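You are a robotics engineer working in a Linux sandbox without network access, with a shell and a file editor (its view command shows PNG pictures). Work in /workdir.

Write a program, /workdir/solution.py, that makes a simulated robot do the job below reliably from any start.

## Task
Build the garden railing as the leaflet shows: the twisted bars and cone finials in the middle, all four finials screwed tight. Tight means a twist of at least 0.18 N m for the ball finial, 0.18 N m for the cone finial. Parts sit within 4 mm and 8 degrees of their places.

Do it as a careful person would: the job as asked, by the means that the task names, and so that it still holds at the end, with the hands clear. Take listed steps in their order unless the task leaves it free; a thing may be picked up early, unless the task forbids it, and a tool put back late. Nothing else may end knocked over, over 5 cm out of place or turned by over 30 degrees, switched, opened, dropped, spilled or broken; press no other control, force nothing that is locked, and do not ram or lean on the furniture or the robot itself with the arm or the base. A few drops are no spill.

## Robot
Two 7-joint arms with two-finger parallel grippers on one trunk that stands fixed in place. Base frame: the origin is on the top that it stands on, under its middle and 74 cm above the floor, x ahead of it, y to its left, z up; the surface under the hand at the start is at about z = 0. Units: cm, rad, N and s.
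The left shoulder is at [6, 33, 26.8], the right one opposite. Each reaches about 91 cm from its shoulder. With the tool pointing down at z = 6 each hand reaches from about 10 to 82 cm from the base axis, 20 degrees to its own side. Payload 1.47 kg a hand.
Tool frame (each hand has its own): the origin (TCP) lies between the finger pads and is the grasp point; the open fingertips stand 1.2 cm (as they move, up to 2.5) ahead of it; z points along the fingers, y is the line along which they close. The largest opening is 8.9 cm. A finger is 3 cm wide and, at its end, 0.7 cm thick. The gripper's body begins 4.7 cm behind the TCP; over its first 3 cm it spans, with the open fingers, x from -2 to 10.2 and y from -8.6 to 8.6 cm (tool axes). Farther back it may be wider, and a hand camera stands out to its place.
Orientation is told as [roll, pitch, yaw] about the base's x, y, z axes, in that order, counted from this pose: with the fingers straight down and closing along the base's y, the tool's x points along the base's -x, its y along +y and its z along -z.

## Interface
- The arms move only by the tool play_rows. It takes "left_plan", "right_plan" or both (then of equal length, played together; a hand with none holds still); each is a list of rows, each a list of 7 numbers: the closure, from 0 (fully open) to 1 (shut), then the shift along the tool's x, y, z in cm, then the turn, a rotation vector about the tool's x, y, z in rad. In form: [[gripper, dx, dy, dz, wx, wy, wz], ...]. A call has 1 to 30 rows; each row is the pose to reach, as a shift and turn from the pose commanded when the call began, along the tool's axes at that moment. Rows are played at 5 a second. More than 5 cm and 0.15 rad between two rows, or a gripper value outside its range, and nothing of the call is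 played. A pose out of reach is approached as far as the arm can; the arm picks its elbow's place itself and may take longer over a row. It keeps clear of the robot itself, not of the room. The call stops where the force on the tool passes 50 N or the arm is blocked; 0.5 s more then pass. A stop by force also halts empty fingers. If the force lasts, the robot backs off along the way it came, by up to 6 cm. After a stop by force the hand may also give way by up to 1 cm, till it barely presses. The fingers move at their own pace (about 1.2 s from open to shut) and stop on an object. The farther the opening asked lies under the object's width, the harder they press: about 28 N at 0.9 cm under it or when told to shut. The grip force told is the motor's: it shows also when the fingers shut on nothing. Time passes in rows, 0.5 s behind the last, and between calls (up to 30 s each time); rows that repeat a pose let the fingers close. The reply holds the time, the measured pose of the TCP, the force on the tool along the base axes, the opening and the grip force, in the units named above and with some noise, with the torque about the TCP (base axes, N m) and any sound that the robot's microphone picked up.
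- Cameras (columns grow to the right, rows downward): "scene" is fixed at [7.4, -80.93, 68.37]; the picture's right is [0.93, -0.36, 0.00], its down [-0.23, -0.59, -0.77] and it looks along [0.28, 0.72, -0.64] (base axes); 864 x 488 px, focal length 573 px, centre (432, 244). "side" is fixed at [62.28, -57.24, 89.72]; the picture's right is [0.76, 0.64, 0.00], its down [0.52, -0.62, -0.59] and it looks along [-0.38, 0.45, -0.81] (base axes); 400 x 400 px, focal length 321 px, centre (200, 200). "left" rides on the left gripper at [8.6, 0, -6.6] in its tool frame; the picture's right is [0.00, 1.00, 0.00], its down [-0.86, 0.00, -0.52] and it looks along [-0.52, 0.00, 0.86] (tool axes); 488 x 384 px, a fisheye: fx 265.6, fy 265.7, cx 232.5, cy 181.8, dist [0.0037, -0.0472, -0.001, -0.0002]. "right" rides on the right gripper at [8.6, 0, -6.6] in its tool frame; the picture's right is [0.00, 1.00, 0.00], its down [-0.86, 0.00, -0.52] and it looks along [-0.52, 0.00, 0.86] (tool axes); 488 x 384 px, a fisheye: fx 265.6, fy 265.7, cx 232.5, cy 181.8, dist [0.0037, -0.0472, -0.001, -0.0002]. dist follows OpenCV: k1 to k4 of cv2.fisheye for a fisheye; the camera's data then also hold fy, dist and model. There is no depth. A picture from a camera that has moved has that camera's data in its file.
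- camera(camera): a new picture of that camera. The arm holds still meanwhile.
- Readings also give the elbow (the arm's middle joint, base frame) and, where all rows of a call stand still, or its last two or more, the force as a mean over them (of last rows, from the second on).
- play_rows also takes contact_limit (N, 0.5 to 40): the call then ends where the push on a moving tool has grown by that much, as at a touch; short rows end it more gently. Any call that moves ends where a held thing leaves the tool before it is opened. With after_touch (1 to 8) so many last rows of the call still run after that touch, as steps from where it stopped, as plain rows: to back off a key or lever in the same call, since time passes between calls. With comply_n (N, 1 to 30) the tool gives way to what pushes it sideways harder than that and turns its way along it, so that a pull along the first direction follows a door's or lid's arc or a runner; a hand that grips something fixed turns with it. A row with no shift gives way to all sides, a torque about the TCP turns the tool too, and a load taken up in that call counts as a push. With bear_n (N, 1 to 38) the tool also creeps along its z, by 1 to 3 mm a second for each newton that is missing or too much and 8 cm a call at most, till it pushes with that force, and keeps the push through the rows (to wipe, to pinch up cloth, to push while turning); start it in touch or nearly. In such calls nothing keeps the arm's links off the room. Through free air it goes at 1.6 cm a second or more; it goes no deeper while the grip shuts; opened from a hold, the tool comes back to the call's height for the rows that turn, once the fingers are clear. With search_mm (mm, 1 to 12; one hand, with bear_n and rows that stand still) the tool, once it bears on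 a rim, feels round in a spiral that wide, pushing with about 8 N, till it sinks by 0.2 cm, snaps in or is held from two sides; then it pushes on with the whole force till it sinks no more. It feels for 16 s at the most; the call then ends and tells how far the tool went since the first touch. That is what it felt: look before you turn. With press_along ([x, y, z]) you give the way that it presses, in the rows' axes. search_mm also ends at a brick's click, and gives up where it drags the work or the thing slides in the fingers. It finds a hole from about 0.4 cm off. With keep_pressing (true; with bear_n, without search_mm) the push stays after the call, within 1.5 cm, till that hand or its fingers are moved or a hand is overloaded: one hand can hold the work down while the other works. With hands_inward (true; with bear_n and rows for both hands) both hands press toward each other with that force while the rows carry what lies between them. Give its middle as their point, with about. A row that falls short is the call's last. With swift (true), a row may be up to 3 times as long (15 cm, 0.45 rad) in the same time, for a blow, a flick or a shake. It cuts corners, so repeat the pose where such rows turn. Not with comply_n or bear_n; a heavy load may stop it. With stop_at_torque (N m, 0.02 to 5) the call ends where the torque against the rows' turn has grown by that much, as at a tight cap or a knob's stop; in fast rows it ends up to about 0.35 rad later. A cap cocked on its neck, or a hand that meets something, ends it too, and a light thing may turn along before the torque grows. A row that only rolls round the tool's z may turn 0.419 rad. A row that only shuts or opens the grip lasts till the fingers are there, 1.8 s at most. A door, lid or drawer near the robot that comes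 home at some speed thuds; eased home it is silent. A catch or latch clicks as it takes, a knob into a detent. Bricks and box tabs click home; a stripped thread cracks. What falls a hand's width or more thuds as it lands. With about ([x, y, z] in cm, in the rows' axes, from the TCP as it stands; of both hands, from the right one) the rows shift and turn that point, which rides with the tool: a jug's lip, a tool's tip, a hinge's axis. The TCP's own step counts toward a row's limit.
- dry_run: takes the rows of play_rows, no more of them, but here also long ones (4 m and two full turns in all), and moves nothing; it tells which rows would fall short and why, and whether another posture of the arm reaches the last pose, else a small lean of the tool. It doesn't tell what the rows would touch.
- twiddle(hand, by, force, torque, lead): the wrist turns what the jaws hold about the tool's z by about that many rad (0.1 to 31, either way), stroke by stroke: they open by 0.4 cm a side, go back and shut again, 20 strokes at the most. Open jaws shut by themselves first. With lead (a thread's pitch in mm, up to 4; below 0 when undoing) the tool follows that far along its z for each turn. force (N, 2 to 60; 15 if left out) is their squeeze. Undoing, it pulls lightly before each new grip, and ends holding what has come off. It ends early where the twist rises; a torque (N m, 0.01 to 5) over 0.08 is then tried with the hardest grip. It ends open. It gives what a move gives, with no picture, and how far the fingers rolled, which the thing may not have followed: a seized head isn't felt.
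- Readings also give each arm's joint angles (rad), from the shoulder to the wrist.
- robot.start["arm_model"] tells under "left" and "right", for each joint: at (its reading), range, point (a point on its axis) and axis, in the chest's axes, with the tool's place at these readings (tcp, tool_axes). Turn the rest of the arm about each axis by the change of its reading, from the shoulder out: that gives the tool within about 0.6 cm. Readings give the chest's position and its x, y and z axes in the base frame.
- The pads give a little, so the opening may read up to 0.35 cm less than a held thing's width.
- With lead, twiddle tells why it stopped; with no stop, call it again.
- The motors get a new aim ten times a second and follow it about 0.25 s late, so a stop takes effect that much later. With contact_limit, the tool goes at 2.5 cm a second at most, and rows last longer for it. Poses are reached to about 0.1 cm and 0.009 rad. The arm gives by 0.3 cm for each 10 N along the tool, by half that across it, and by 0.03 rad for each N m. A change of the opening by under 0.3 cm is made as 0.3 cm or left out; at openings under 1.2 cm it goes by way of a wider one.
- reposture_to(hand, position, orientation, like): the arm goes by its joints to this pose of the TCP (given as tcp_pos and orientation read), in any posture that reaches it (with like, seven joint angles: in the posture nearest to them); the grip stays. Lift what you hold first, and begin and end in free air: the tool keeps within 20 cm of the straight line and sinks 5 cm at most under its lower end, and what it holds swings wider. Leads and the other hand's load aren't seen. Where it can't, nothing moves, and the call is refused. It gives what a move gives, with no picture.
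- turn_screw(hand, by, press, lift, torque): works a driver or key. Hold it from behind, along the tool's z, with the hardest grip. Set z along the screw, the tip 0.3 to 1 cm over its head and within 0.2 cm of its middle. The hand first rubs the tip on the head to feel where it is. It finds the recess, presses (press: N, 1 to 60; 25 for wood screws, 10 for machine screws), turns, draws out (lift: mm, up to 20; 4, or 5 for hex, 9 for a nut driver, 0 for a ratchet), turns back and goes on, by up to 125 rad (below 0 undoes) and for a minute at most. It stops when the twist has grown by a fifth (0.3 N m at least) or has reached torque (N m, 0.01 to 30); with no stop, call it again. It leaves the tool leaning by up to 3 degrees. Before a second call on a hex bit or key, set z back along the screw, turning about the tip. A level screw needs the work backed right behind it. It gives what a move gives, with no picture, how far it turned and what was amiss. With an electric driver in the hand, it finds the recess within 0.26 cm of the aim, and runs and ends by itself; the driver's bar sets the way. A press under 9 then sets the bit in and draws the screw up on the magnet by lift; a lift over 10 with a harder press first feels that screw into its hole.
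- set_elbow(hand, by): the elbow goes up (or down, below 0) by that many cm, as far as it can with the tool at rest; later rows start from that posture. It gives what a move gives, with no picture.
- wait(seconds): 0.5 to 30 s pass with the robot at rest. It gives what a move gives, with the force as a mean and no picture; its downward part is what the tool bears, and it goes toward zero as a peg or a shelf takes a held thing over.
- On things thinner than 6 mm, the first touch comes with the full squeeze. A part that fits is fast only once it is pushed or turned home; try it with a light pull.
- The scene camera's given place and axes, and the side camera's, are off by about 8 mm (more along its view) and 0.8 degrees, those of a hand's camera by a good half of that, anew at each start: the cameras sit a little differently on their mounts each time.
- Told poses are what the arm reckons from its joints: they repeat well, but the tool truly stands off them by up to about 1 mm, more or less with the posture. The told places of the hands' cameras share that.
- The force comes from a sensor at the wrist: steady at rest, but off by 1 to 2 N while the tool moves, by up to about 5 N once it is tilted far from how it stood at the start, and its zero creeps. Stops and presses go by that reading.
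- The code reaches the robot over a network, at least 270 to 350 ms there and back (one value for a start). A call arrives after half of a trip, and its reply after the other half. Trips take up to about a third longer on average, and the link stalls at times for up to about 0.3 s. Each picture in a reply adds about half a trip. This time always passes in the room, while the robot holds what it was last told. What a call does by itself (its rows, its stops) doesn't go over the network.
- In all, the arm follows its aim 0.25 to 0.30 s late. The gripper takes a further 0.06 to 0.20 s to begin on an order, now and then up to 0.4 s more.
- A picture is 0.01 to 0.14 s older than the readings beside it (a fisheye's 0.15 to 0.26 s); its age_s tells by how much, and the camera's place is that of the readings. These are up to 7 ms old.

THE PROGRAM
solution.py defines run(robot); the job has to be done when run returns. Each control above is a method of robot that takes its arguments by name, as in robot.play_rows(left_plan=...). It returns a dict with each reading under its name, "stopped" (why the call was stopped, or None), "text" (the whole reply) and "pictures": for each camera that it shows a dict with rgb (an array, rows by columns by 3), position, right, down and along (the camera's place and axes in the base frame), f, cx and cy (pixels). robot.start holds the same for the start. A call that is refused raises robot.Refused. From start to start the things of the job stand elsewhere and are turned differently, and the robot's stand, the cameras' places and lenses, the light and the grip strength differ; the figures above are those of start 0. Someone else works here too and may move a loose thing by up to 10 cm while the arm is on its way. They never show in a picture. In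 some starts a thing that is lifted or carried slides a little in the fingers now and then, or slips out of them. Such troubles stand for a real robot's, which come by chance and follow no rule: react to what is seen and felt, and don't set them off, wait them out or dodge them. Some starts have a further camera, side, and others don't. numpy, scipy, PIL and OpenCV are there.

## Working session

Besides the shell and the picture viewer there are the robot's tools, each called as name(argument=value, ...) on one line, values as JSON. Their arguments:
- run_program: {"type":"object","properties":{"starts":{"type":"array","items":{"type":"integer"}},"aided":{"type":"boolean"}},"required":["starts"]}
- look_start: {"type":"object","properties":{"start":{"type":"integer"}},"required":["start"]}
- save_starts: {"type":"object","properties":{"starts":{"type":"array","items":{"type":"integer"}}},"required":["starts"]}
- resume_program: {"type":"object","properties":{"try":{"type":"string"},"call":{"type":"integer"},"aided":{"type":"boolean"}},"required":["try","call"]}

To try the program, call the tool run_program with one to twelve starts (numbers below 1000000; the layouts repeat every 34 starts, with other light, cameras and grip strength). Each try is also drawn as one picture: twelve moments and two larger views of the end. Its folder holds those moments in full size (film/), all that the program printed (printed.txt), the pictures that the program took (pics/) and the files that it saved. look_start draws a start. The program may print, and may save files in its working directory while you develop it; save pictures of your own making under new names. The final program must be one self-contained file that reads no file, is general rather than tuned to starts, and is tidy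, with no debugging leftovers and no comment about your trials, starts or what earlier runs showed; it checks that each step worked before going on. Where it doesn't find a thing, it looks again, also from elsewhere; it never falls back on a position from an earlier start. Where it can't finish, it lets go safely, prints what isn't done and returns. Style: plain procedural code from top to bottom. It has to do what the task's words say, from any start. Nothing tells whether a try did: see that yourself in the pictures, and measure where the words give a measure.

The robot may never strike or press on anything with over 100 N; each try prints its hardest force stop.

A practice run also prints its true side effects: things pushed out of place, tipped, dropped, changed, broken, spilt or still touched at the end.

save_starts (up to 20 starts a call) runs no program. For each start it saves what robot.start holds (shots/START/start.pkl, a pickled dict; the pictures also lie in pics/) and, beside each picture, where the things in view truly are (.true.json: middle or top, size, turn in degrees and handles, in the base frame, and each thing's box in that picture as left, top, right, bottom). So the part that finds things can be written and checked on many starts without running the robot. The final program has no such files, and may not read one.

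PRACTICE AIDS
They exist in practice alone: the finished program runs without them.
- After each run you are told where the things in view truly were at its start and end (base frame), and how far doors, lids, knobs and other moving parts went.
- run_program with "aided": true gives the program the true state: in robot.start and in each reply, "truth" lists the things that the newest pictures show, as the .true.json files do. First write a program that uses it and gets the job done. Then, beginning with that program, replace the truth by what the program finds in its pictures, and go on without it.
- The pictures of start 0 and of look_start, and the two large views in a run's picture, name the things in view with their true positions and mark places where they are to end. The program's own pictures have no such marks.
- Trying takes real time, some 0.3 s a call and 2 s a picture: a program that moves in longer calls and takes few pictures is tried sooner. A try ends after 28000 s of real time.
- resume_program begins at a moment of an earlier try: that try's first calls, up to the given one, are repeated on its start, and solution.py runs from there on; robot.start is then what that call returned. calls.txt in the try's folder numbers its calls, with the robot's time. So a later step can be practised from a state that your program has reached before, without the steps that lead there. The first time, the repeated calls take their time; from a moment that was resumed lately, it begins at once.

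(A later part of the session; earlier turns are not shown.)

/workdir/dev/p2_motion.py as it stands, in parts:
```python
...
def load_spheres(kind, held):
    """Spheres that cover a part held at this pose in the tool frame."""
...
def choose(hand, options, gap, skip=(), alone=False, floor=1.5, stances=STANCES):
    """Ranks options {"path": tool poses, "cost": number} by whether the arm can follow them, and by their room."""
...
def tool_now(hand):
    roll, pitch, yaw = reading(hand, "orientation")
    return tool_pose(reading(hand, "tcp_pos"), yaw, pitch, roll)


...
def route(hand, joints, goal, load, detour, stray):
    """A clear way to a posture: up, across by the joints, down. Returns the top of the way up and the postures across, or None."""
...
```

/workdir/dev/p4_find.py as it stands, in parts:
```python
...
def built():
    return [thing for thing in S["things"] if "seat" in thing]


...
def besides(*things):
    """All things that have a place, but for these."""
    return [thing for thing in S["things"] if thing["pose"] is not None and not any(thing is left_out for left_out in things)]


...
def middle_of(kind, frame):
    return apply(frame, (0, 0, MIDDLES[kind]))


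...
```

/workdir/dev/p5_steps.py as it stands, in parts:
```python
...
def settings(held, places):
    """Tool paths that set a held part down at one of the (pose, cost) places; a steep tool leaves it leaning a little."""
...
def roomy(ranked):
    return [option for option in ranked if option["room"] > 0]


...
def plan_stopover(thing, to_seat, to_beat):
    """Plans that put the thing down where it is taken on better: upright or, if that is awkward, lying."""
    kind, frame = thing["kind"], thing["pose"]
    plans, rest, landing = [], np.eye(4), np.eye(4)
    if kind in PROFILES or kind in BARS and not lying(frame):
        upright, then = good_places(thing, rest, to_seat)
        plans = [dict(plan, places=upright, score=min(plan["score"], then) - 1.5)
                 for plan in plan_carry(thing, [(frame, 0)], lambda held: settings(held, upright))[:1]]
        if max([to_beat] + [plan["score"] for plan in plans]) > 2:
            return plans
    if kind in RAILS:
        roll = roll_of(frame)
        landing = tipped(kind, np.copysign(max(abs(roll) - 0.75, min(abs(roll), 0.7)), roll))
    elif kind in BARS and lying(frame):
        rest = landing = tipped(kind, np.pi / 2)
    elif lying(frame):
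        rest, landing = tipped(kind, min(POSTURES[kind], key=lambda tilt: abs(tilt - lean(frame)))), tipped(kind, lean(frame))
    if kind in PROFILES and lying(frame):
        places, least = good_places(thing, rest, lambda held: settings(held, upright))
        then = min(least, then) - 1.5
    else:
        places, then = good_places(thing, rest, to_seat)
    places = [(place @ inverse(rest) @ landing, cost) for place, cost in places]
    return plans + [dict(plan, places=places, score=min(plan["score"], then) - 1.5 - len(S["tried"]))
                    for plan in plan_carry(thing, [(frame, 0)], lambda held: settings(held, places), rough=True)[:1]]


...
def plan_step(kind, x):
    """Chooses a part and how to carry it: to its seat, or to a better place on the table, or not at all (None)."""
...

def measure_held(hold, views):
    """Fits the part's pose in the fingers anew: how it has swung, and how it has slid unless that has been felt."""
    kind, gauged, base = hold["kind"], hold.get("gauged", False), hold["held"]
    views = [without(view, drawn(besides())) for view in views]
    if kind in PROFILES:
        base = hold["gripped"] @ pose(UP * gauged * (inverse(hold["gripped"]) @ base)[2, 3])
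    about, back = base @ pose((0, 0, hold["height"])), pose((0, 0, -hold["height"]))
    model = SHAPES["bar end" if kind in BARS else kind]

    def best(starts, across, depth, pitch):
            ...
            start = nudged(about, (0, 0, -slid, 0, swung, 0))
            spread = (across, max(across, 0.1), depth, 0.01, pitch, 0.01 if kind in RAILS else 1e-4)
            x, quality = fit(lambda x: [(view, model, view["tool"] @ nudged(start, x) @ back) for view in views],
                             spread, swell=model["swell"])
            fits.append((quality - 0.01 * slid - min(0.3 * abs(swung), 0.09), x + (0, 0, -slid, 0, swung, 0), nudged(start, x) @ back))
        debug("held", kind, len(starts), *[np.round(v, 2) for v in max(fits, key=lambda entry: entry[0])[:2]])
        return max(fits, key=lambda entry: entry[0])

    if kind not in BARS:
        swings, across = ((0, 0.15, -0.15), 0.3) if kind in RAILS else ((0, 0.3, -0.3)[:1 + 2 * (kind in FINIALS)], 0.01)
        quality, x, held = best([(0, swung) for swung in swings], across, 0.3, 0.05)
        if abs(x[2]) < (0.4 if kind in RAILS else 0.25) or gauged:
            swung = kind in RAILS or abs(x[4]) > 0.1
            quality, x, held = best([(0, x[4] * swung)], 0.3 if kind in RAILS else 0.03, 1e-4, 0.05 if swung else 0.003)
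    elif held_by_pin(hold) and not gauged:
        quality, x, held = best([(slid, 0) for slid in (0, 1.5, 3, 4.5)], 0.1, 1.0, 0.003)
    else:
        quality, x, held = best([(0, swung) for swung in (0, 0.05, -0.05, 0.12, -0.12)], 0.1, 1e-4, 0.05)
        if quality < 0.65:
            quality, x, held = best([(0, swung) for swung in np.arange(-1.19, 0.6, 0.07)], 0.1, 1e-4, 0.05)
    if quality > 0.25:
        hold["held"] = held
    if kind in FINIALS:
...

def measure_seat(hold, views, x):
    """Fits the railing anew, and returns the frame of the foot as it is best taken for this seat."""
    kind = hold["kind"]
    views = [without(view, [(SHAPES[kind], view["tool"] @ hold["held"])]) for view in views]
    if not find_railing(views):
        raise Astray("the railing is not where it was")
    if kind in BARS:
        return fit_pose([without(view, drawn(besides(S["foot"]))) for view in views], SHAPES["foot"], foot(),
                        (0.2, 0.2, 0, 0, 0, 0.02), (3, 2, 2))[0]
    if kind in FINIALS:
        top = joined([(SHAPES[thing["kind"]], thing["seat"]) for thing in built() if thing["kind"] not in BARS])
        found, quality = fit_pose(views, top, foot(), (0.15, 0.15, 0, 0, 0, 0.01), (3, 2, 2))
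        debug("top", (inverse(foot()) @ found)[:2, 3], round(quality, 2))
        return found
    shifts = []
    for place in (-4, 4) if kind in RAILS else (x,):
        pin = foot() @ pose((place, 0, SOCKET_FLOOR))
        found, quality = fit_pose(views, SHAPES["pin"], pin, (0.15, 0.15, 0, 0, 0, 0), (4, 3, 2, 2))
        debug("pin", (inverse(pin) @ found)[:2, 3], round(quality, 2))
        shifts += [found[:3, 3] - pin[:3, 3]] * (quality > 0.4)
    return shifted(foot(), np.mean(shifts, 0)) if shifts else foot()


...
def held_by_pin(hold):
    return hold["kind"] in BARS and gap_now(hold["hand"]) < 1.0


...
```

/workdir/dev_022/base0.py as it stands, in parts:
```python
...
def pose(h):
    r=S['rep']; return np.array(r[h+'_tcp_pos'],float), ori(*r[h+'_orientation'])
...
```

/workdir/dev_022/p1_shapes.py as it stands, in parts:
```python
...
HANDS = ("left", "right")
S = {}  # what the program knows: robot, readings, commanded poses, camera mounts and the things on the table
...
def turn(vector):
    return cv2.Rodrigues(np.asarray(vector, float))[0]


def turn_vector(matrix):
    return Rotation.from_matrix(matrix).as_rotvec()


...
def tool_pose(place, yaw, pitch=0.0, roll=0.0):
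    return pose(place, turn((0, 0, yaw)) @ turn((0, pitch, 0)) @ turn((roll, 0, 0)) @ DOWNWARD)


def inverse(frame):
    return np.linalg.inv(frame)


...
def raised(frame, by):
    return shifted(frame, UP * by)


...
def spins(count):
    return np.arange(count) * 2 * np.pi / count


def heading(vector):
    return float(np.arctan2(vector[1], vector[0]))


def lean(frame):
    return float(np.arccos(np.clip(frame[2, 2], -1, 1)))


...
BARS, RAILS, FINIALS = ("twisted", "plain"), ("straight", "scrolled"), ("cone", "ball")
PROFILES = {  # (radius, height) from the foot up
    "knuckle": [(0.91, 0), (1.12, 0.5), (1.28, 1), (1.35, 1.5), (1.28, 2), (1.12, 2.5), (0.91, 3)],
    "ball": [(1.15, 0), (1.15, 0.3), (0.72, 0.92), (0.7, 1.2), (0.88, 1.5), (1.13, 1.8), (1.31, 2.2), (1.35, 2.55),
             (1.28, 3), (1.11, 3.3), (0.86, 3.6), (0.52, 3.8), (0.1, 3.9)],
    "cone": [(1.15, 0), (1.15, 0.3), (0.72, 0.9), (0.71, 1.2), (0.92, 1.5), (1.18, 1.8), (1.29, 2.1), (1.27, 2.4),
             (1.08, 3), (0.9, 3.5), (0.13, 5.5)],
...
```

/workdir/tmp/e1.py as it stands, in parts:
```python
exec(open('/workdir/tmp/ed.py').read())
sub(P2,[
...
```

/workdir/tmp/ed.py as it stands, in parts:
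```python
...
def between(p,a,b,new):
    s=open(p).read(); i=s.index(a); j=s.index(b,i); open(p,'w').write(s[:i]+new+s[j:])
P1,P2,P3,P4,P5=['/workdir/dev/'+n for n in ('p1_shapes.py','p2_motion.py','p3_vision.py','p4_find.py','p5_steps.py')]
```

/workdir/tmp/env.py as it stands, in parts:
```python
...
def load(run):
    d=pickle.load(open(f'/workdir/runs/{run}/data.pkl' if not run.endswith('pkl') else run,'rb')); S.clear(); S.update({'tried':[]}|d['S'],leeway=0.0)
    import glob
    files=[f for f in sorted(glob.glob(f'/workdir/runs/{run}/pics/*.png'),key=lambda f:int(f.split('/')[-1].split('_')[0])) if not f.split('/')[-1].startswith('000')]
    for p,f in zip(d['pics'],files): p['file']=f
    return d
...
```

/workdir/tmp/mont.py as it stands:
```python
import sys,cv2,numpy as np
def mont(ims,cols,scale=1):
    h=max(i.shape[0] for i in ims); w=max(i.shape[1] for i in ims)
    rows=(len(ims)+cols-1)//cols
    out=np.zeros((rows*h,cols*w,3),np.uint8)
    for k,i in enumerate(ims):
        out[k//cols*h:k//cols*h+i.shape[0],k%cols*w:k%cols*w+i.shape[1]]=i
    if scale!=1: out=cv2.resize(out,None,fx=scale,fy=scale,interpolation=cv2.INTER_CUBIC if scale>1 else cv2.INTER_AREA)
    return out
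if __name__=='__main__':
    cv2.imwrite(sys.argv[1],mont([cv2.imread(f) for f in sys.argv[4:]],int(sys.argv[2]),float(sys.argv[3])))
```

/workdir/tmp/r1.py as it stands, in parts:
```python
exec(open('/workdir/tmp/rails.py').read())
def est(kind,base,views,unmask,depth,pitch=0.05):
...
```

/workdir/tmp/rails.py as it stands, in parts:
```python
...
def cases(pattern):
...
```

```bash
cd /workdir && cp dev/p5_steps.py tmp/p5_before.py && cat > tmp/e2.py <<'EOF'
exec(open('/workdir/tmp/ed.py').read())
between(P5,'''    if kind not in BARS:
        swings, across''','''    elif held_by_pin(hold) and not gauged:''','''    if kind in RAILS:
        quality, x, held = best([(0, swung) for swung in (0, 0.15, -0.15)], 0.3, 0.3, 0.05)
        if abs(x[2]) < 0.4 or gauged:
            held = raised(np.eye(4), 0) @ held @ pose((0, 0, -x[2]))
    elif kind in PROFILES:
        quality, x, held = best([(0, swung) for swung in (0, 0.3, -0.3)[:1 + 2 * (kind in FINIALS)]], 0.01, 0.3, 0.05)
        if abs(x[2]) < 0.25 or gauged:
            swung = abs(x[4]) > 0.1
            quality, x, held = best([(0, x[4] * swung)], 0.03, 1e-4, 0.05 if swung else 0.003)
'''.replace('raised(np.eye(4), 0) @ ',''))
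EOF
python3 tmp/e2.py && cat > tmp/r2.py <<'EOF'
exec(open('/workdir/tmp/rails.py').read())
new=measure_held
old_src=open('/workdir/tmp/p5_before.py').read(); i=old_src.index('def measure_held'); j=old_src.index('def measure_seat')
exec(old_src[i:j]); old=measure_held
R={}
for run,k,kind,H,views in cases(sys.argv[1]):
    out=[]
    for name,f in (('old',old),('new',new)):
        for n,dz in ((2,0),(2,-.2),(2,.2),(1,0),(1,-.2)):
            hold={'kind':kind,'held':H@pose((0.1,0,dz)),'height':.4,'gauged':n==1}
            f(hold,views[:n]); E=inverse(H)@hold['held']; err=np.r_[E[:3,3],turn_vector(E[:3,:3])]
            R.setdefault((name,n,dz),[]).append(err); out.append('%5.2f/%6.3f'%(err[0],err[4]))
    print(run[1:3],run[9:],k,kind[:3],' '.join(out[:5]),'|',' '.join(out[5:]),flush=True)
for key,v in R.items():
    v=np.array(v); print(key,'rms',np.sqrt((v**2).mean(0)).round(3),'max',abs(v).max(0).round(3))
EOF
(time python3 tmp/r2.py 'runs/022_*' > tmp/r2.out) 2>&1 | grep real & (time python3 tmp/y4.py) 2>&1 | tail -30; wait; cat tmp/r2.out
```

```text
1621.4 [13.18 17.71  8.54] [1.42 0.21 0.04 2.37 0.56 0.21 2.3 ] [-0.01 -0.6   0.    1.6   0.    1.2   0.6 ]
room now [1.15]
[(8, [13.0, 18.0, 9.0]), (12, [13.0, 18.0, 12.0]), (16, None), (20, None), (24, None), (28, None), (32, None), (36, None), (40, None), (44, [13.0, 17.0, 44.0]), (48, None), (52, None), (56, None)]
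2 [-6.  0. 45.] (4, 0, 35) 3 1.1 1 [ 6.  5. 31.]
23 [22.  7. 20.] (1.2, 1.2, 1.6) 0 2.0 -19 [14. 11. 25.]
28 [22. -3. 23.] (0, 0, 0.9) 0.7 2.4 2 [14. -0. 28.]
48 [ 6. 33. 27.] (0, 0, 0) 13.7 2.6 -11 [12. 17. 20.]
0.0 3.6 [ 0.6  0.   0.   2.6  0.   0.6 -2.6] [-5.5, -3.9, None, None, None, None, None, None, None, 1.5, None, None, None]
1.0 3.7 [0.6 0.  0.  2.6 0.  0.6 2.7] [-4.3, -3.6, None, None, None, None, None, None, None, 1.5, None, None, None]
2.1 3.7 [0.6 0.  0.  2.6 0.  0.6 1.6] [-4.3, -3.7, None, None, None, None, None, None, None, 1.5, None, None, None]
3.1 3.7 [0.6 0.  0.  2.6 0.  0.6 0.6] [-5.0, -3.7, None, None, None, None, None, None, None, 1.5, None, None, None]
4.2 3.7 [ 0.6  0.   0.   2.6  0.   0.6 -0.5] [-5.4, -3.8, None, None, None, None, None, None, None, 1.5, None, None, None]
5.2 3.7 [ 0.6  0.   0.   2.6  0.   0.6 -1.5] [-5.2, -3.9, None, None, None, None, None, None, None, 1.5, None, None, None]
1741.0 [11.83 10.74  8.31] [ 0.8   0.18  0.64  2.33 -0.17  0.68  0.03] [-0.02 -0.6   0.01  1.6   0.01  1.2  -1.92]
room now [0.491]
[(8, [12.0, 11.0, 8.0]), (12, None), (16, None), (20, None), (24, None), (28, None), (32, None), (36, None), (40, None), (44, None), (48, None), (52, None), (56, None)]
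2 [-6.  0. 45.] (4, 0, 35) 3 0.5 1 [ 7.  3. 33.]
21 [22. -7. 19.] (14, 1.2, 0.4) 0 2.9 -21 [15. 11. 18.]
23 [22.  7. 20.] (1.2, 1.2, 1.6) 0 2.1 -15 [17. 11. 23.]
48 [ 6. 33. 27.] (0, 0, 0) 13.7 2.4 -10 [12. 20. 15.]
0.0 3.6 [ 0.6  0.   0.   2.6  0.   0.6 -2.6] [-5.6, None, None, None, None, None, None, None, None, None, None, None, None]
1.0 3.7 [0.6 0.  0.  2.6 0.  0.6 2.7] [-5.6, None, None, None, None, None, None, None, None, None, None, None, None]
2.1 3.7 [0.6 0.  0.  2.6 0.  0.6 1.6] [-5.3, None, None, None, None, None, None, None, None, None, None, None, None]
3.1 3.7 [0.6 0.  0.  2.6 0.  0.6 0.6] [-5.2, None, None, None, None, None, None, None, None, None, None, None, None]
4.2 3.7 [ 0.6  0.   0.   2.6  0.   0.6 -0.5] [-5.2, None, None, None, None, None, None, None, None, None, None, None, None]
5.2 3.7 [ 0.6  0.   0.   2.6  0.   0.6 -1.5] [-5.2, None, None, None, None, None, None, None, None, None, None, None, None]

real	0m1.598s
user	0m1.430s
sys	0m0.049s
real	0m28.537s
22 306 58 str  0.15/ 0.006  0.20/ 0.034  0.10/-0.019  0.14/ 0.014  0.20/ 0.038 |  0.13/-0.002  0.13/-0.002  0.12/-0.005  0.13/ 0.006  0.13/ 0.011
22 306 84 scr -0.01/-0.007  0.04/ 0.020 -0.05/-0.031 -0.01/-0.007  0.07/-0.000 | -0.01/-0.004 -0.00/-0.001 -0.01/-0.006 -0.04/-0.007 -0.02/-0.006
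22 309 55 str -0.07/-0.005  0.10/-0.015 -0.20/ 0.010 -0.07/-0.004  0.09/-0.017 | -0.04/-0.005 -0.04/-0.005 -0.04/-0.005  0.02/-0.012  0.05/-0.014
22 309 108 scr  0.02/ 0.008  0.08/ 0.035 -0.02/-0.020  0.06/-0.002  0.14/ 0.008 | -0.01/-0.006 -0.00/-0.004 -0.01/-0.008  0.03/-0.001  0.08/ 0.009
22 312 53 str -0.02/-0.004  0.16/-0.021 -0.18/ 0.009 -0.02/-0.004  0.15/-0.020 | -0.08/ 0.001 -0.08/ 0.001 -0.08/ 0.001 -0.03/-0.003 -0.02/-0.004
22 312 123 scr  0.01/-0.003  0.14/-0.014 -0.15/ 0.011  0.01/-0.002  0.15/-0.015 |  0.06/-0.007  0.06/-0.007  0.06/-0.007 -0.02/ 0.001 -0.01/ 0.000
22 316 75 str  0.05/-0.007  0.37/-0.014 -0.11/ 0.007  0.12/-0.004  0.36/-0.014 | -0.08/ 0.005 -0.08/ 0.005 -0.08/ 0.005  0.01/ 0.001  0.03/ 0.000
22 316 77 str  0.08/-0.022  0.34/-0.031 -0.20/-0.014  0.05/-0.021  0.32/-0.030 | -0.12/-0.015 -0.11/-0.015 -0.12/-0.015 -0.11/-0.015 -0.08/-0.016
22 316 121 scr  0.03/-0.006  0.29/-0.017 -0.15/ 0.007  0.05/-0.005  0.30/-0.015 | -0.11/ 0.005 -0.11/ 0.005 -0.11/ 0.005 -0.08/ 0.002 -0.07/ 0.001
22 321 123 str -0.02/-0.001  0.19/-0.014 -0.29/ 0.009 -0.01/-0.002  0.19/-0.014 | -0.03/-0.001 -0.03/-0.001 -0.03/-0.001 -0.02/-0.001 -0.00/-0.002
22 321 167 scr  0.03/-0.004  0.33/-0.012 -0.27/ 0.005  0.02/-0.003  0.32/-0.012 |  0.04/-0.004  0.04/-0.004  0.04/-0.004  0.16/-0.007  0.23/-0.009
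22 321 169 scr  0.05/-0.020  0.38/-0.027 -0.29/-0.016  0.05/-0.022  0.25/-0.034 | -0.05/-0.014 -0.04/-0.014 -0.05/-0.014  0.02/-0.019  0.05/-0.021
22 322 55 str -0.11/ 0.014 -0.09/ 0.040 -0.13/-0.015  0.08/ 0.007  0.09/ 0.030 | -0.12/ 0.002 -0.12/ 0.003  0.10/ 0.012  0.08/ 0.006  0.08/ 0.011
22 322 81 scr  0.05/-0.016  0.10/ 0.009 -0.00/-0.038  0.12/ 0.131  0.20/ 0.142 |  0.07/-0.008  0.07/-0.004  0.06/-0.010  0.11/ 0.139  0.14/ 0.142
22 323 56 str  0.01/-0.005  0.18/-0.031 -0.15/ 0.011  0.00/-0.005  0.17/-0.030 | -0.13/ 0.010 -0.13/ 0.010 -0.13/ 0.010 -0.05/ 0.001 -0.03/-0.001
22 323 82 scr  0.22/-0.006  0.42/-0.022  0.06/ 0.008  0.21/-0.006  0.34/-0.019 |  0.10/ 0.007  0.10/ 0.007  0.10/ 0.007  0.10/ 0.005  0.11/ 0.004
22 324 55 str  0.22/-0.007  0.44/-0.019 -0.05/ 0.001  0.20/-0.009  0.43/-0.019 |  0.13/-0.005  0.13/-0.005  0.13/-0.005  0.19/-0.008  0.20/-0.008
22 324 85 scr  0.25/-0.008  0.47/-0.021  0.01/ 0.002  0.22/-0.010  0.45/-0.022 |  0.06/ 0.001  0.06/ 0.001  0.06/ 0.001  0.14/-0.005  0.16/-0.006
22 325 56 str -0.04/ 0.009 -0.01/ 0.034 -0.06/-0.018  0.09/ 0.021  0.08/ 0.019 | -0.04/ 0.008 -0.04/ 0.010 -0.04/ 0.005  0.12/ 0.013  0.09/ 0.012
22 325 108 scr  0.05/-0.006  0.20/-0.017 -0.13/ 0.008  0.03/-0.005  0.19/-0.017 |  0.11/-0.010  0.11/-0.010  0.10/-0.010 -0.03/-0.000 -0.01/-0.002
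22 326 55 str  0.04/-0.008  0.18/-0.023 -0.11/ 0.007  0.05/-0.010  0.19/-0.024 |  0.02/-0.006  0.02/-0.006  0.02/-0.006  0.01/-0.005  0.02/-0.006
22 326 81 scr  0.12/-0.003  0.26/-0.022 -0.04/ 0.006  0.09/-0.005  0.24/-0.022 |  0.01/ 0.004  0.01/ 0.004  0.00/ 0.004  0.07/-0.003  0.10/-0.006
('old', 2, 0) rms [0.102 0.05  0.001 0.001 0.009 0.002] max [0.246 0.171 0.001 0.002 0.022 0.005]
('old', 2, -0.2) rms [0.262 0.052 0.2   0.001 0.024 0.004] max [0.472 0.117 0.202 0.002 0.04  0.009]
('old', 2, 0.2) rms [0.151 0.048 0.199 0.001 0.015 0.003] max [0.29  0.14  0.203 0.005 0.038 0.006]
('old', 1, 0) rms [0.101 0.048 0.002 0.    0.03  0.003] max [0.221 0.17  0.007 0.001 0.131 0.007]
('old', 1, -0.2) rms [0.249 0.057 0.2   0.001 0.037 0.004] max [0.452 0.205 0.218 0.001 0.142 0.008]
('new', 2, 0) rms [0.081 0.042 0.    0.001 0.007 0.002] max [0.131 0.144 0.    0.002 0.015 0.004]
('new', 2, -0.2) rms [0.082 0.042 0.2   0.001 0.007 0.002] max [0.132 0.144 0.2   0.001 0.015 0.004]
('new', 2, 0.2) rms [0.079 0.042 0.2   0.001 0.008 0.002] max [0.128 0.144 0.2   0.002 0.015 0.004]
('new', 1, 0) rms [0.089 0.046 0.001 0.    0.031 0.003] max [0.195 0.147 0.005 0.001 0.139 0.008]
('new', 1, -0.2) rms [0.1   0.046 0.2   0.    0.032 0.003] max [0.233 0.149 0.21  0.001 0.142 0.008]
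```

```bash
cd /workdir && cat > tmp/y5.py <<'EOF'
exec(open('/workdir/tmp/env.py').read())
import time
d=load('022_start324'); S['failed']=[]
L=[l for l in d['log'] if 'clock' in l and l['call']!='dry_run']
for clock in (1621.5,1741.5):
    S['reply']=[l for l in L if l['clock']<=clock][-1]; hand='right'
    S['aim']={h:tool_now(h) for h in HANDS}; S['parked']={'left':True,'right':False}; S['closure']={'left':0,'right':1}
    S['things']=[t for t in S['things'] if t['kind']!='ball']
    load_=load_spheres('ball',pose((0,0,1),turn((0,1.57,0))))
    for yaw in spins(4):
        goal=tool_pose((38,-12,6.8),yaw)
        R=choose(hand,[{'path':[goal],'cost':0}],3.7)
        for stray in (0,6,12):
            t=time.time(); w=route(hand,R[0]['joints'],goal,load_,False,stray)
            print(clock,round(yaw,1),stray,None if w is None else (w[0][:3,3].round(1),len(w[1])),round(time.time()-t,2))
EOF
python3 tmp/y5.py; cat > tmp/y6.py <<'EOF'
exec(open('/workdir/tmp/env.py').read())
import time
d=load('022_start322'); S['failed']=[]; S['parked']=dict.fromkeys(HANDS,True)
print([(t['kind'],t['pose'][:3,3].round(1),round(lean(t['pose']),2)) for t in besides(*built())])
for it in range(8):
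    t=time.time(); thing,plan=plan_step('cone',-4.0 if not any(b['kind']=='cone' for b in built()) else 4.0)
    if plan is None: print('none'); break
    print(it,thing['pose'][:3,3].round(1),round(lean(thing['pose']),2),round(heading(thing['pose'][:3,2]),2),plan['hand'],round(plan['score'],1),'places' in plan,'rough' in plan,round(time.time()-t,1))
    if 'places' not in plan: break
    hand=plan['hand']; held=plan['takes'][0]['held']
    R=roomy(choose(hand,settings(held,plan['places']),plan['width']+1,skip=[thing],alone=True))
    fr=R[0]['frame']
    if 'rough' in plan:
        S['tried'].append((pose(middle_of('cone',fr)),(0,0,0),5))
    thing['pose']=fr
EOF
python3 tmp/y6.py
```

```text
1621.5 0.0 0 (array([13. , 16.5, 44. ]), 2) 0.11
1621.5 0.0 6 (array([13.2, 17.7, 36. ]), 2) 0.25
1621.5 0.0 12 (array([13.2, 17.7, 36. ]), 2) 0.24
1621.5 1.6 0 (array([13. , 16.5, 44. ]), 2) 0.08
1621.5 1.6 6 (array([13.2, 17.7, 36. ]), 2) 0.19
1621.5 1.6 12 (array([13.2, 17.7, 36. ]), 2) 0.2
1621.5 3.1 0 (array([13. , 16.5, 44. ]), 2) 0.09
1621.5 3.1 6 (array([13.2, 17.7, 36. ]), 2) 0.23
1621.5 3.1 12 (array([13.2, 17.7, 36. ]), 2) 0.19
1621.5 4.7 0 (array([13. , 16.5, 44. ]), 2) 0.11
1621.5 4.7 6 (array([13.2, 17.7, 36. ]), 2) 0.22
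1621.5 4.7 12 (array([13.2, 17.7, 36. ]), 2) 0.2
1741.5 0.0 0 (array([11.8, 10.7,  8.3]), 3) 0.32
1741.5 0.0 6 (array([16.1,  6.5, 28. ]), 2) 0.2
1741.5 0.0 12 (array([23.8, 10.7, 40. ]), 2) 0.21
1741.5 1.6 0 (array([11.8, 10.7,  8.3]), 3) 0.35
1741.5 1.6 6 (array([16.1,  6.5, 28. ]), 2) 0.16
1741.5 1.6 12 (array([23.8, 10.7, 40. ]), 2) 0.17
1741.5 3.1 0 None 0.29
1741.5 3.1 6 (array([16.1,  6.5, 28. ]), 2) 0.18
1741.5 3.1 12 (array([23.8, 10.7, 40. ]), 2) 0.18
1741.5 4.7 0 (array([11.8, 10.7,  8.3]), 3) 0.32
1741.5 4.7 6 (array([16.1,  6.5, 28. ]), 2) 0.2
1741.5 4.7 12 (array([23.8, 10.7, 40. ]), 2) 0.17
[('leaflet', array([ 65.1, -15.5,   0. ]), 0.0), ('foot', array([ 26.2, -12.3,   0. ]), 0.0), ('block', array([44.3, 14.7,  0. ]), 0.0), ('ball', array([27. , 22.7,  1.2]), 1.52), ('ball', array([31.9,  2.1,  1.2]), 1.52), ('cone', array([13.4, 11.7,  1.7]), 1.76), ('rest', array([ 43.6, -39.5,   0. ]), 0.0), ('cone', array([23.8,  5.5,  1.7]), 1.76)]
0 [13.4 11.7  1.7] 1.76 -1.59 left 1.6 True False 15.8
1 [46.  38.5  0. ] 0.0 0.0 left 6.4 False False 0.3
```

```bash
cd /workdir && grep PLAN runs/022_start322/log.txt | tail -36 | cut -c1-120 | head -14; sed -i "s/^for it in range(8):/S['things']=[t for t in S['things'] if not (t['kind']=='cone' and t['pose'][0,3]<int(sys.argv[1]))]\nfor it in range(8):/" tmp/y6.py; python3 tmp/y6.py 20
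```

```text
[522 p53] PLAN straight 0.0 right 6.9 0   [ 43.569 -39.485   1.178] 0.0
[586 p59] PLAN knuckle -12.0 right 5.5 0   [ 21.957 -69.13    0.   ] 0.0
[640 p64] PLAN knuckle -4.0 right 5.7 0   [ 56.336 -48.806   0.   ] 0.0
[690 p69] PLAN knuckle 4.0 right 5.4 0   [ 21.503 -55.638   0.   ] 0.0
[745 p74] PLAN knuckle 12.0 left 4.6 0   [ 26.815 -29.374   0.   ] 0.0
[806 p79] PLAN scrolled 0.0 right 6.3 0   [ 34.203 -54.651   0.115] 0.0
[864 p85] PLAN cone -4.0 right 2.6 0.0 stop rough [18.421  3.528  1.699] 1.76
[920 p89] PLAN cone -4.0 right 2.6 0.0 stop rough [23.76   5.393  1.699] 1.76
[977 p93] PLAN cone -4.0 right 2.6 0.0 stop rough [23.819  5.48   1.699] 1.76
[1034 p97] PLAN cone -4.0 right 2.6 0.0 stop rough [23.784  5.436  1.699] 1.76
[1090 p101] PLAN cone -4.0 right 2.6 0.0 stop rough [23.786  5.458  1.699] 1.76
[1146 p105] PLAN cone -4.0 right 2.6 0.0 stop rough [23.773  5.484  1.699] 1.76
[1201 p109] PLAN cone -4.0 right 2.6 0.0 stop rough [23.742  5.395  1.699] 1.76
[1257 p113] PLAN cone -4.0 right 2.6 0.0 stop rough [23.775  5.413  1.699] 1.76
[('leaflet', array([ 65.1, -15.5,   0. ]), 0.0), ('foot', array([ 26.2, -12.3,   0. ]), 0.0), ('block', array([44.3, 14.7,  0. ]), 0.0), ('ball', array([27. , 22.7,  1.2]), 1.52), ('ball', array([31.9,  2.1,  1.2]), 1.52), ('cone', array([13.4, 11.7,  1.7]), 1.76), ('rest', array([ 43.6, -39.5,   0. ]), 0.0), ('cone', array([23.8,  5.5,  1.7]), 1.76)]
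0 [23.8  5.5  1.7] 1.76 2.6 right 1.4 True True 9.3
1 [19.   8.3  1.7] 1.76 -2.09 right 3.5 True False 1.8
2 [14.  10.5  0. ] 0.0 0.0 right 6.6 False False 0.6
```

```bash
cd /workdir && cat dev/p1_shapes.py
```

```text
"""Builds the garden railing of the leaflet with two arms and their hand cameras.

Order of work: twisted bars, plain bars, straight rail, knuckles, scrolled rail, cone finials, ball finials.
Every part is located by fitting its outline to pictures, measured again in the fingers, and checked in its place.
Lengths are in cm, angles in rad. A pose is a 4 x 4 matrix in the base frame.
"""
from itertools import permutations, product

import cv2
import numpy as np
from scipy.ndimage import map_coordinates
from scipy.spatial.transform import Rotation

HANDS = ("left", "right")
S = {}  # what the program knows: robot, readings, commanded poses, camera mounts and the things on the table


class Stuck(Exception):
    """A step cannot be done."""


class Astray(Exception):
    """A thing is not where it was thought to be, or a move did not go as planned."""


# ---------------------------------------------------------------- poses

UP = np.array([0.0, 0.0, 1.0])
DOWNWARD = np.diag([-1.0, 1.0, -1.0])


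def turn(vector):
    return cv2.Rodrigues(np.asarray(vector, float))[0]


def turn_vector(matrix):
    return Rotation.from_matrix(matrix).as_rotvec()


def pose(place=(0, 0, 0), axes=None):
    result = np.eye(4)
    result[:3, 3] = place
    if axes is not None:
        result[:3, :3] = axes
    return result


def flat_pose(x, y, z, yaw):
    return pose((x, y, z), turn((0, 0, yaw)))


def tool_pose(place, yaw, pitch=0.0, roll=0.0):
    return pose(place, turn((0, 0, yaw)) @ turn((0, pitch, 0)) @ turn((roll, 0, 0)) @ DOWNWARD)


def inverse(frame):
    return np.linalg.inv(frame)


def apply(frame, points):
    return np.asarray(points, float) @ frame[:3, :3].T + frame[:3, 3]


def shifted(frame, by):
    return pose(frame[:3, 3] + by, frame[:3, :3])


def raised(frame, by):
    return shifted(frame, UP * by)


def nudged(frame, six):
    """The frame, shifted along and turned about its own axes."""
    return frame @ pose(six[:3], turn(six[3:6]))


def between(first, second, share):
    step = turn_vector(first[:3, :3].T @ second[:3, :3])
    return pose(first[:3, 3] * (1 - share) + second[:3, 3] * share, first[:3, :3] @ turn(step * share))


def apart(first, second):
    """Distance and angle between two poses."""
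    return norm(first[:3, 3] - second[:3, 3]), norm(turn_vector(first[:3, :3].T @ second[:3, :3]))


def norm(vector):
    return float(np.linalg.norm(vector))


def wrap(angle, period=2 * np.pi):
    return (angle + period / 2) % period - period / 2


def spins(count):
    return np.arange(count) * 2 * np.pi / count


def heading(vector):
    return float(np.arctan2(vector[1], vector[0]))


def lean(frame):
    return float(np.arccos(np.clip(frame[2, 2], -1, 1)))


# ---------------------------------------------------------------- shapes of the parts

SOCKET_X = (-12.0, -4.0, 4.0, 12.0)
SOCKET_TOP, SOCKET_FLOOR = 4.6, 1.2
BAR_BODY, BAR_LENGTH, PIN_RADIUS = 13.5, 19.0, 0.4
RAIL_THICK, KNUCKLE_HIGH = 0.8, 3.0
BLOCK_X, BLOCK_TOP, BLOCK_FLOOR = (-7.5, -2.5, 2.5, 7.5), 4.0, 0.8
LEAFLET_SIDE = [(-9.5, 0.1), (9.1, 26.5), (9.3, 26.3)]
SCROLL = [(13.9, 0), (14.7, 0.2), (15.3, 0.75), (15.6, 1.6), (15.45, 2.4), (14.95, 2.95), (14.3, 3.17), (13.7, 2.95),
          (13.3, 2.45), (13.2, 2)]
# Edge colours weigh the rise of R, G and B from a part to the wood round it, any change, and a change to a warmer hue.
IRON, COPPER, BRASS = (1, 0.3, -0.3, 0, 0), (-0.7, 1.2, 0.8, 0, 0), (0, -0.25, 1.6, 0, 0)
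GLOSS, STEEL, MIRROR, HOLE = (0.2, 0.06, -0.06, 0, 0.48), (0, 0, 0, 1, 0), (0, 0, 0, 0, 0), (0.6, 0.7, 0.7, 0, 0)
BARS, RAILS, FINIALS = ("twisted", "plain"), ("straight", "scrolled"), ("cone", "ball")
PROFILES = {  # (radius, height) from the foot up
    "knuckle": [(0.91, 0), (1.12, 0.5), (1.28, 1), (1.35, 1.5), (1.28, 2), (1.12, 2.5), (0.91, 3)],
    "ball": [(1.15, 0), (1.15, 0.3), (0.72, 0.92), (0.7, 1.2), (0.88, 1.5), (1.13, 1.8), (1.31, 2.2), (1.35, 2.55),
             (1.28, 3), (1.11, 3.3), (0.86, 3.6), (0.52, 3.8), (0.1, 3.9)],
    "cone": [(1.15, 0), (1.15, 0.3), (0.72, 0.9), (0.71, 1.2), (0.92, 1.5), (1.18, 1.8), (1.29, 2.1), (1.27, 2.4),
             (1.08, 3), (0.9, 3.5), (0.13, 5.5)],
}


def rectangle(half_x, half_y, x=0.0, y=0.0):
    return [(x - half_x, y - half_y), (x + half_x, y - half_y), (x + half_x, y + half_y), (x - half_x, y + half_y)]


def circle(radius, count=24, x=0.0, y=0.0):
    return [(x + radius * np.cos(a), y + radius * np.sin(a)) for a in np.arange(count) * 2 * np.pi / count]


def level(polygon, z):
    return np.array([[x, y, z] for x, y in polygon], float)


def prism(polygon, low, high):
    return np.vstack([level(polygon, low), level(polygon, high)])


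def lathed(profile):
    return [np.vstack([level(circle(a[0]), a[1]), level(circle(b[0]), b[1])]) for a, b in zip(profile, profile[1:])]


def shape(solids, holes=(), colours=None, rim_colour=HOLE):
    """Convex solids with their edge colours, and holes as (rim, lower rim or None)."""
    pieces = [*solids, *[rim for hole in holes for rim in hole if rim is not None]]
    ends = np.cumsum([0] + [len(piece) for piece in pieces])
    index = iter(np.arange(a, b) for a, b in zip(ends, ends[1:]))
    colours = list(colours or [IRON] * len(solids)) + [rim_colour] * (len(pieces) - len(solids))
    return {"points": np.vstack(pieces), "swell": 1e-5, "solids": [next(index) for _ in solids],
            "holes": [[None if rim is None else next(index) for rim in hole] for hole in holes],
            "colours": np.repeat(np.float32(colours), np.diff(ends), axis=0)}


def joined(parts):
    """One shape from (shape, pose) pairs, without their holes."""
    return shape([apply(frame, model["points"][index]) for model, frame in parts for index in model["solids"]], (),
                 [model["colours"][index[0]] for model, _ in parts for index in model["solids"]])


def make_shapes():
    feet = [prism([(x - 1.48, -5), (x, -6.77), (x + 1.48, -5), (x + 1.48, 5), (x, 6.77), (x - 1.48, 5)], 0, 0.9)
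            for x in (-14.04, 14.04)]
    sockets = [prism(rectangle(1.3, 1.3, x), 2.6, SOCKET_TOP) for x in SOCKET_X]
    rail_holes = [(level(circle(0.48, 16, x), RAIL_THICK), level(circle(0.48, 16, x), 0)) for x in SOCKET_X]
    scrolls = [prism(SCROLL, -1.2, 1.2)[:, [0, 2, 1]] * (side, 1, 1) for side in (1, -1)]
    square = rectangle(0.6, 0.6)
    rings = [level(rectangle(0.53, 0.53), 4.2 + k / 2) @ turn((0, 0, k * np.pi / 8)).T for k in range(17)]
    twist = [prism(square, 0, 4.2), prism(square, 12.2, BAR_BODY), *[np.vstack(pair) for pair in zip(rings, rings[1:])]]
    pin = [prism(circle(PIN_RADIUS, 16), BAR_BODY, BAR_LENGTH - 1), prism(circle(PIN_RADIUS, 20), BAR_LENGTH - 1, BAR_LENGTH)]
    plate, pad = rectangle(1.59, 0.315, 0, 4.845), rectangle(1.37, 0.046, 0, 4.483)
    finger = [prism(plate, -0.38, 0.92), prism(pad, -0.33, 0.97),
              np.vstack([prism(pad, -3, -0.33), prism(rectangle(1.9, 0.6, 0, 4.845), -3, -0.39)])]
    shapes = {
        "open fingers": shape([piece * (1, side, 1) for piece in finger for side in (1, -1)], (), [IRON] * 4 + [MIRROR] * 2),
        "foot": shape([prism(rectangle(16, 1.6), 0.9, 2.6), *feet, *sockets],
                      [(level(rectangle(0.68, 0.68, x), SOCKET_TOP), None) for x in SOCKET_X]),
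        "plain": shape([prism(square, 0, BAR_BODY), *pin], (), [IRON, MIRROR, STEEL]),
        "twisted": shape([*twist, *pin], (), [IRON] * len(twist) + [MIRROR, STEEL]),
        "straight": shape([prism(rectangle(13.8, 1.2), 0, RAIL_THICK)], rail_holes, [GLOSS]),
        "scrolled": shape([prism(rectangle(13.9, 1.2), 0, RAIL_THICK), *scrolls], rail_holes, [GLOSS] * 3),
        "bar end": shape([prism(rectangle(0.57, 0.57), *span) for span in ((0, 3), (3, BAR_BODY))], (), [IRON, MIRROR]),
        "pin": shape(pin, [(level(circle(PIN_RADIUS, 20), BAR_LENGTH), None)], [MIRROR, STEEL], STEEL),
        "block": shape([prism(rectangle(10.5, 3.75), 0, BLOCK_TOP)], (), [STEEL]),
        "leaflet": shape([np.array([(x, y, z) for x in (-21, 21) for y, z in LEAFLET_SIDE])], (), [STEEL]),
    }
    for kind, profile in PROFILES.items():
        holes = [(level(circle(0.46), KNUCKLE_HIGH), None), (level(circle(0.46), 0)[::-1], None)] * (kind == "knuckle")
        shapes[kind] = shape(lathed(profile), holes, [COPPER if kind == "knuckle" else BRASS] * (len(profile) - 1))
        shapes[kind]["swell"] = 1.0
    return shapes


SHAPES = make_shapes()
COUNTS = {"twisted": 2, "plain": 2, "straight": 1, "scrolled": 1, "knuckle": 4, "cone": 2, "ball": 2}
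MIDDLES = {"foot": 0, "block": 0, "leaflet": 0, "twisted": 8, "plain": 8, "straight": 0.4, "scrolled": 0.4, "knuckle": 1.5, "ball": 2, "cone": 2.1}
BOXES = {  # what the hands keep clear of: (middle, half sizes, rounding, and any roll) in the thing's own frame
    "foot": [((0, 0, 1.3), (16, 1.6, 1.3), 0), *[((x, 0, 0.45), (1.5, 6.6, 0.45), 0) for x in (-14, 14)],
             *[((x, 0, 3.6), (1.3, 1.3, 1), 0) for x in SOCKET_X]],
    **{kind: [((0, 0, 6.7), (0.1, 0.1, 6.1), 0.65), ((0, 0, 16), (0, 0, 2.65), 0.45)] for kind in BARS},
    "straight": [((0, 0, 0.4), (13.8, 1.2, 0.4), 0)],
    "scrolled": [((0, 0, 0.4), (14, 1.2, 0.4), 0), *[((x, 0, 1.6), (1.2, 1.2, 1.6), 0) for x in (-14.4, 14.4)]],
    "knuckle": [((0, 0, 1.5), (0, 0, 0.4), 1.35)],
    "ball": [((0, 0, 1.7), (0, 0, 0.9), 1.35)],
    "cone": [((0, 0, 1.6), (0, 0, 0.8), 1.3), ((0, 0, 4), (0, 0, 0.9), 0.7)],
    "block": [((0, 0, 2), (10.5, 3.75, 2), 0)],
    "rest": [((0, 0, 0.6), (8.6, 8.2, 0.6), 0)],
    "leaflet": [((0, 1.4, 12.2), (21.4, 16.2, 2), 0.15, 0.958), ((0, 5, 8), (21, 4.5, 8), 0.7)],
}


def tip_ahead(gap):
    """How far the fingertips stand ahead of the TCP at this opening."""
    return 5.5 * np.sqrt(1 - (gap / 11 - 0.16) ** 2) - 3.0


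def finger_solids(gap):
    tip, inner = tip_ahead(gap), gap / 2
    finger = [prism(rectangle(1.5, 0.35, 0, inner + 0.35), tip - 1.6, tip),
              prism(rectangle(1.5, 0.7, 0, inner + 0.7), tip - 4.5, tip - 1.6),
              np.vstack([level(rectangle(1.5, 1.0, 0, inner + 1.3), tip - 4.3),
                         level(rectangle(1.5, 2.0, 0, inner + 2.2), tip - 7.3)])]
    return [piece * (1, side, 1) for piece in finger for side in (1, -1)]


PALM = np.vstack([level(rectangle(2, 4.2), -4.7), level(rectangle(2.3, 5.2), -8), level(rectangle(3.7, 4.5), -13)])
```

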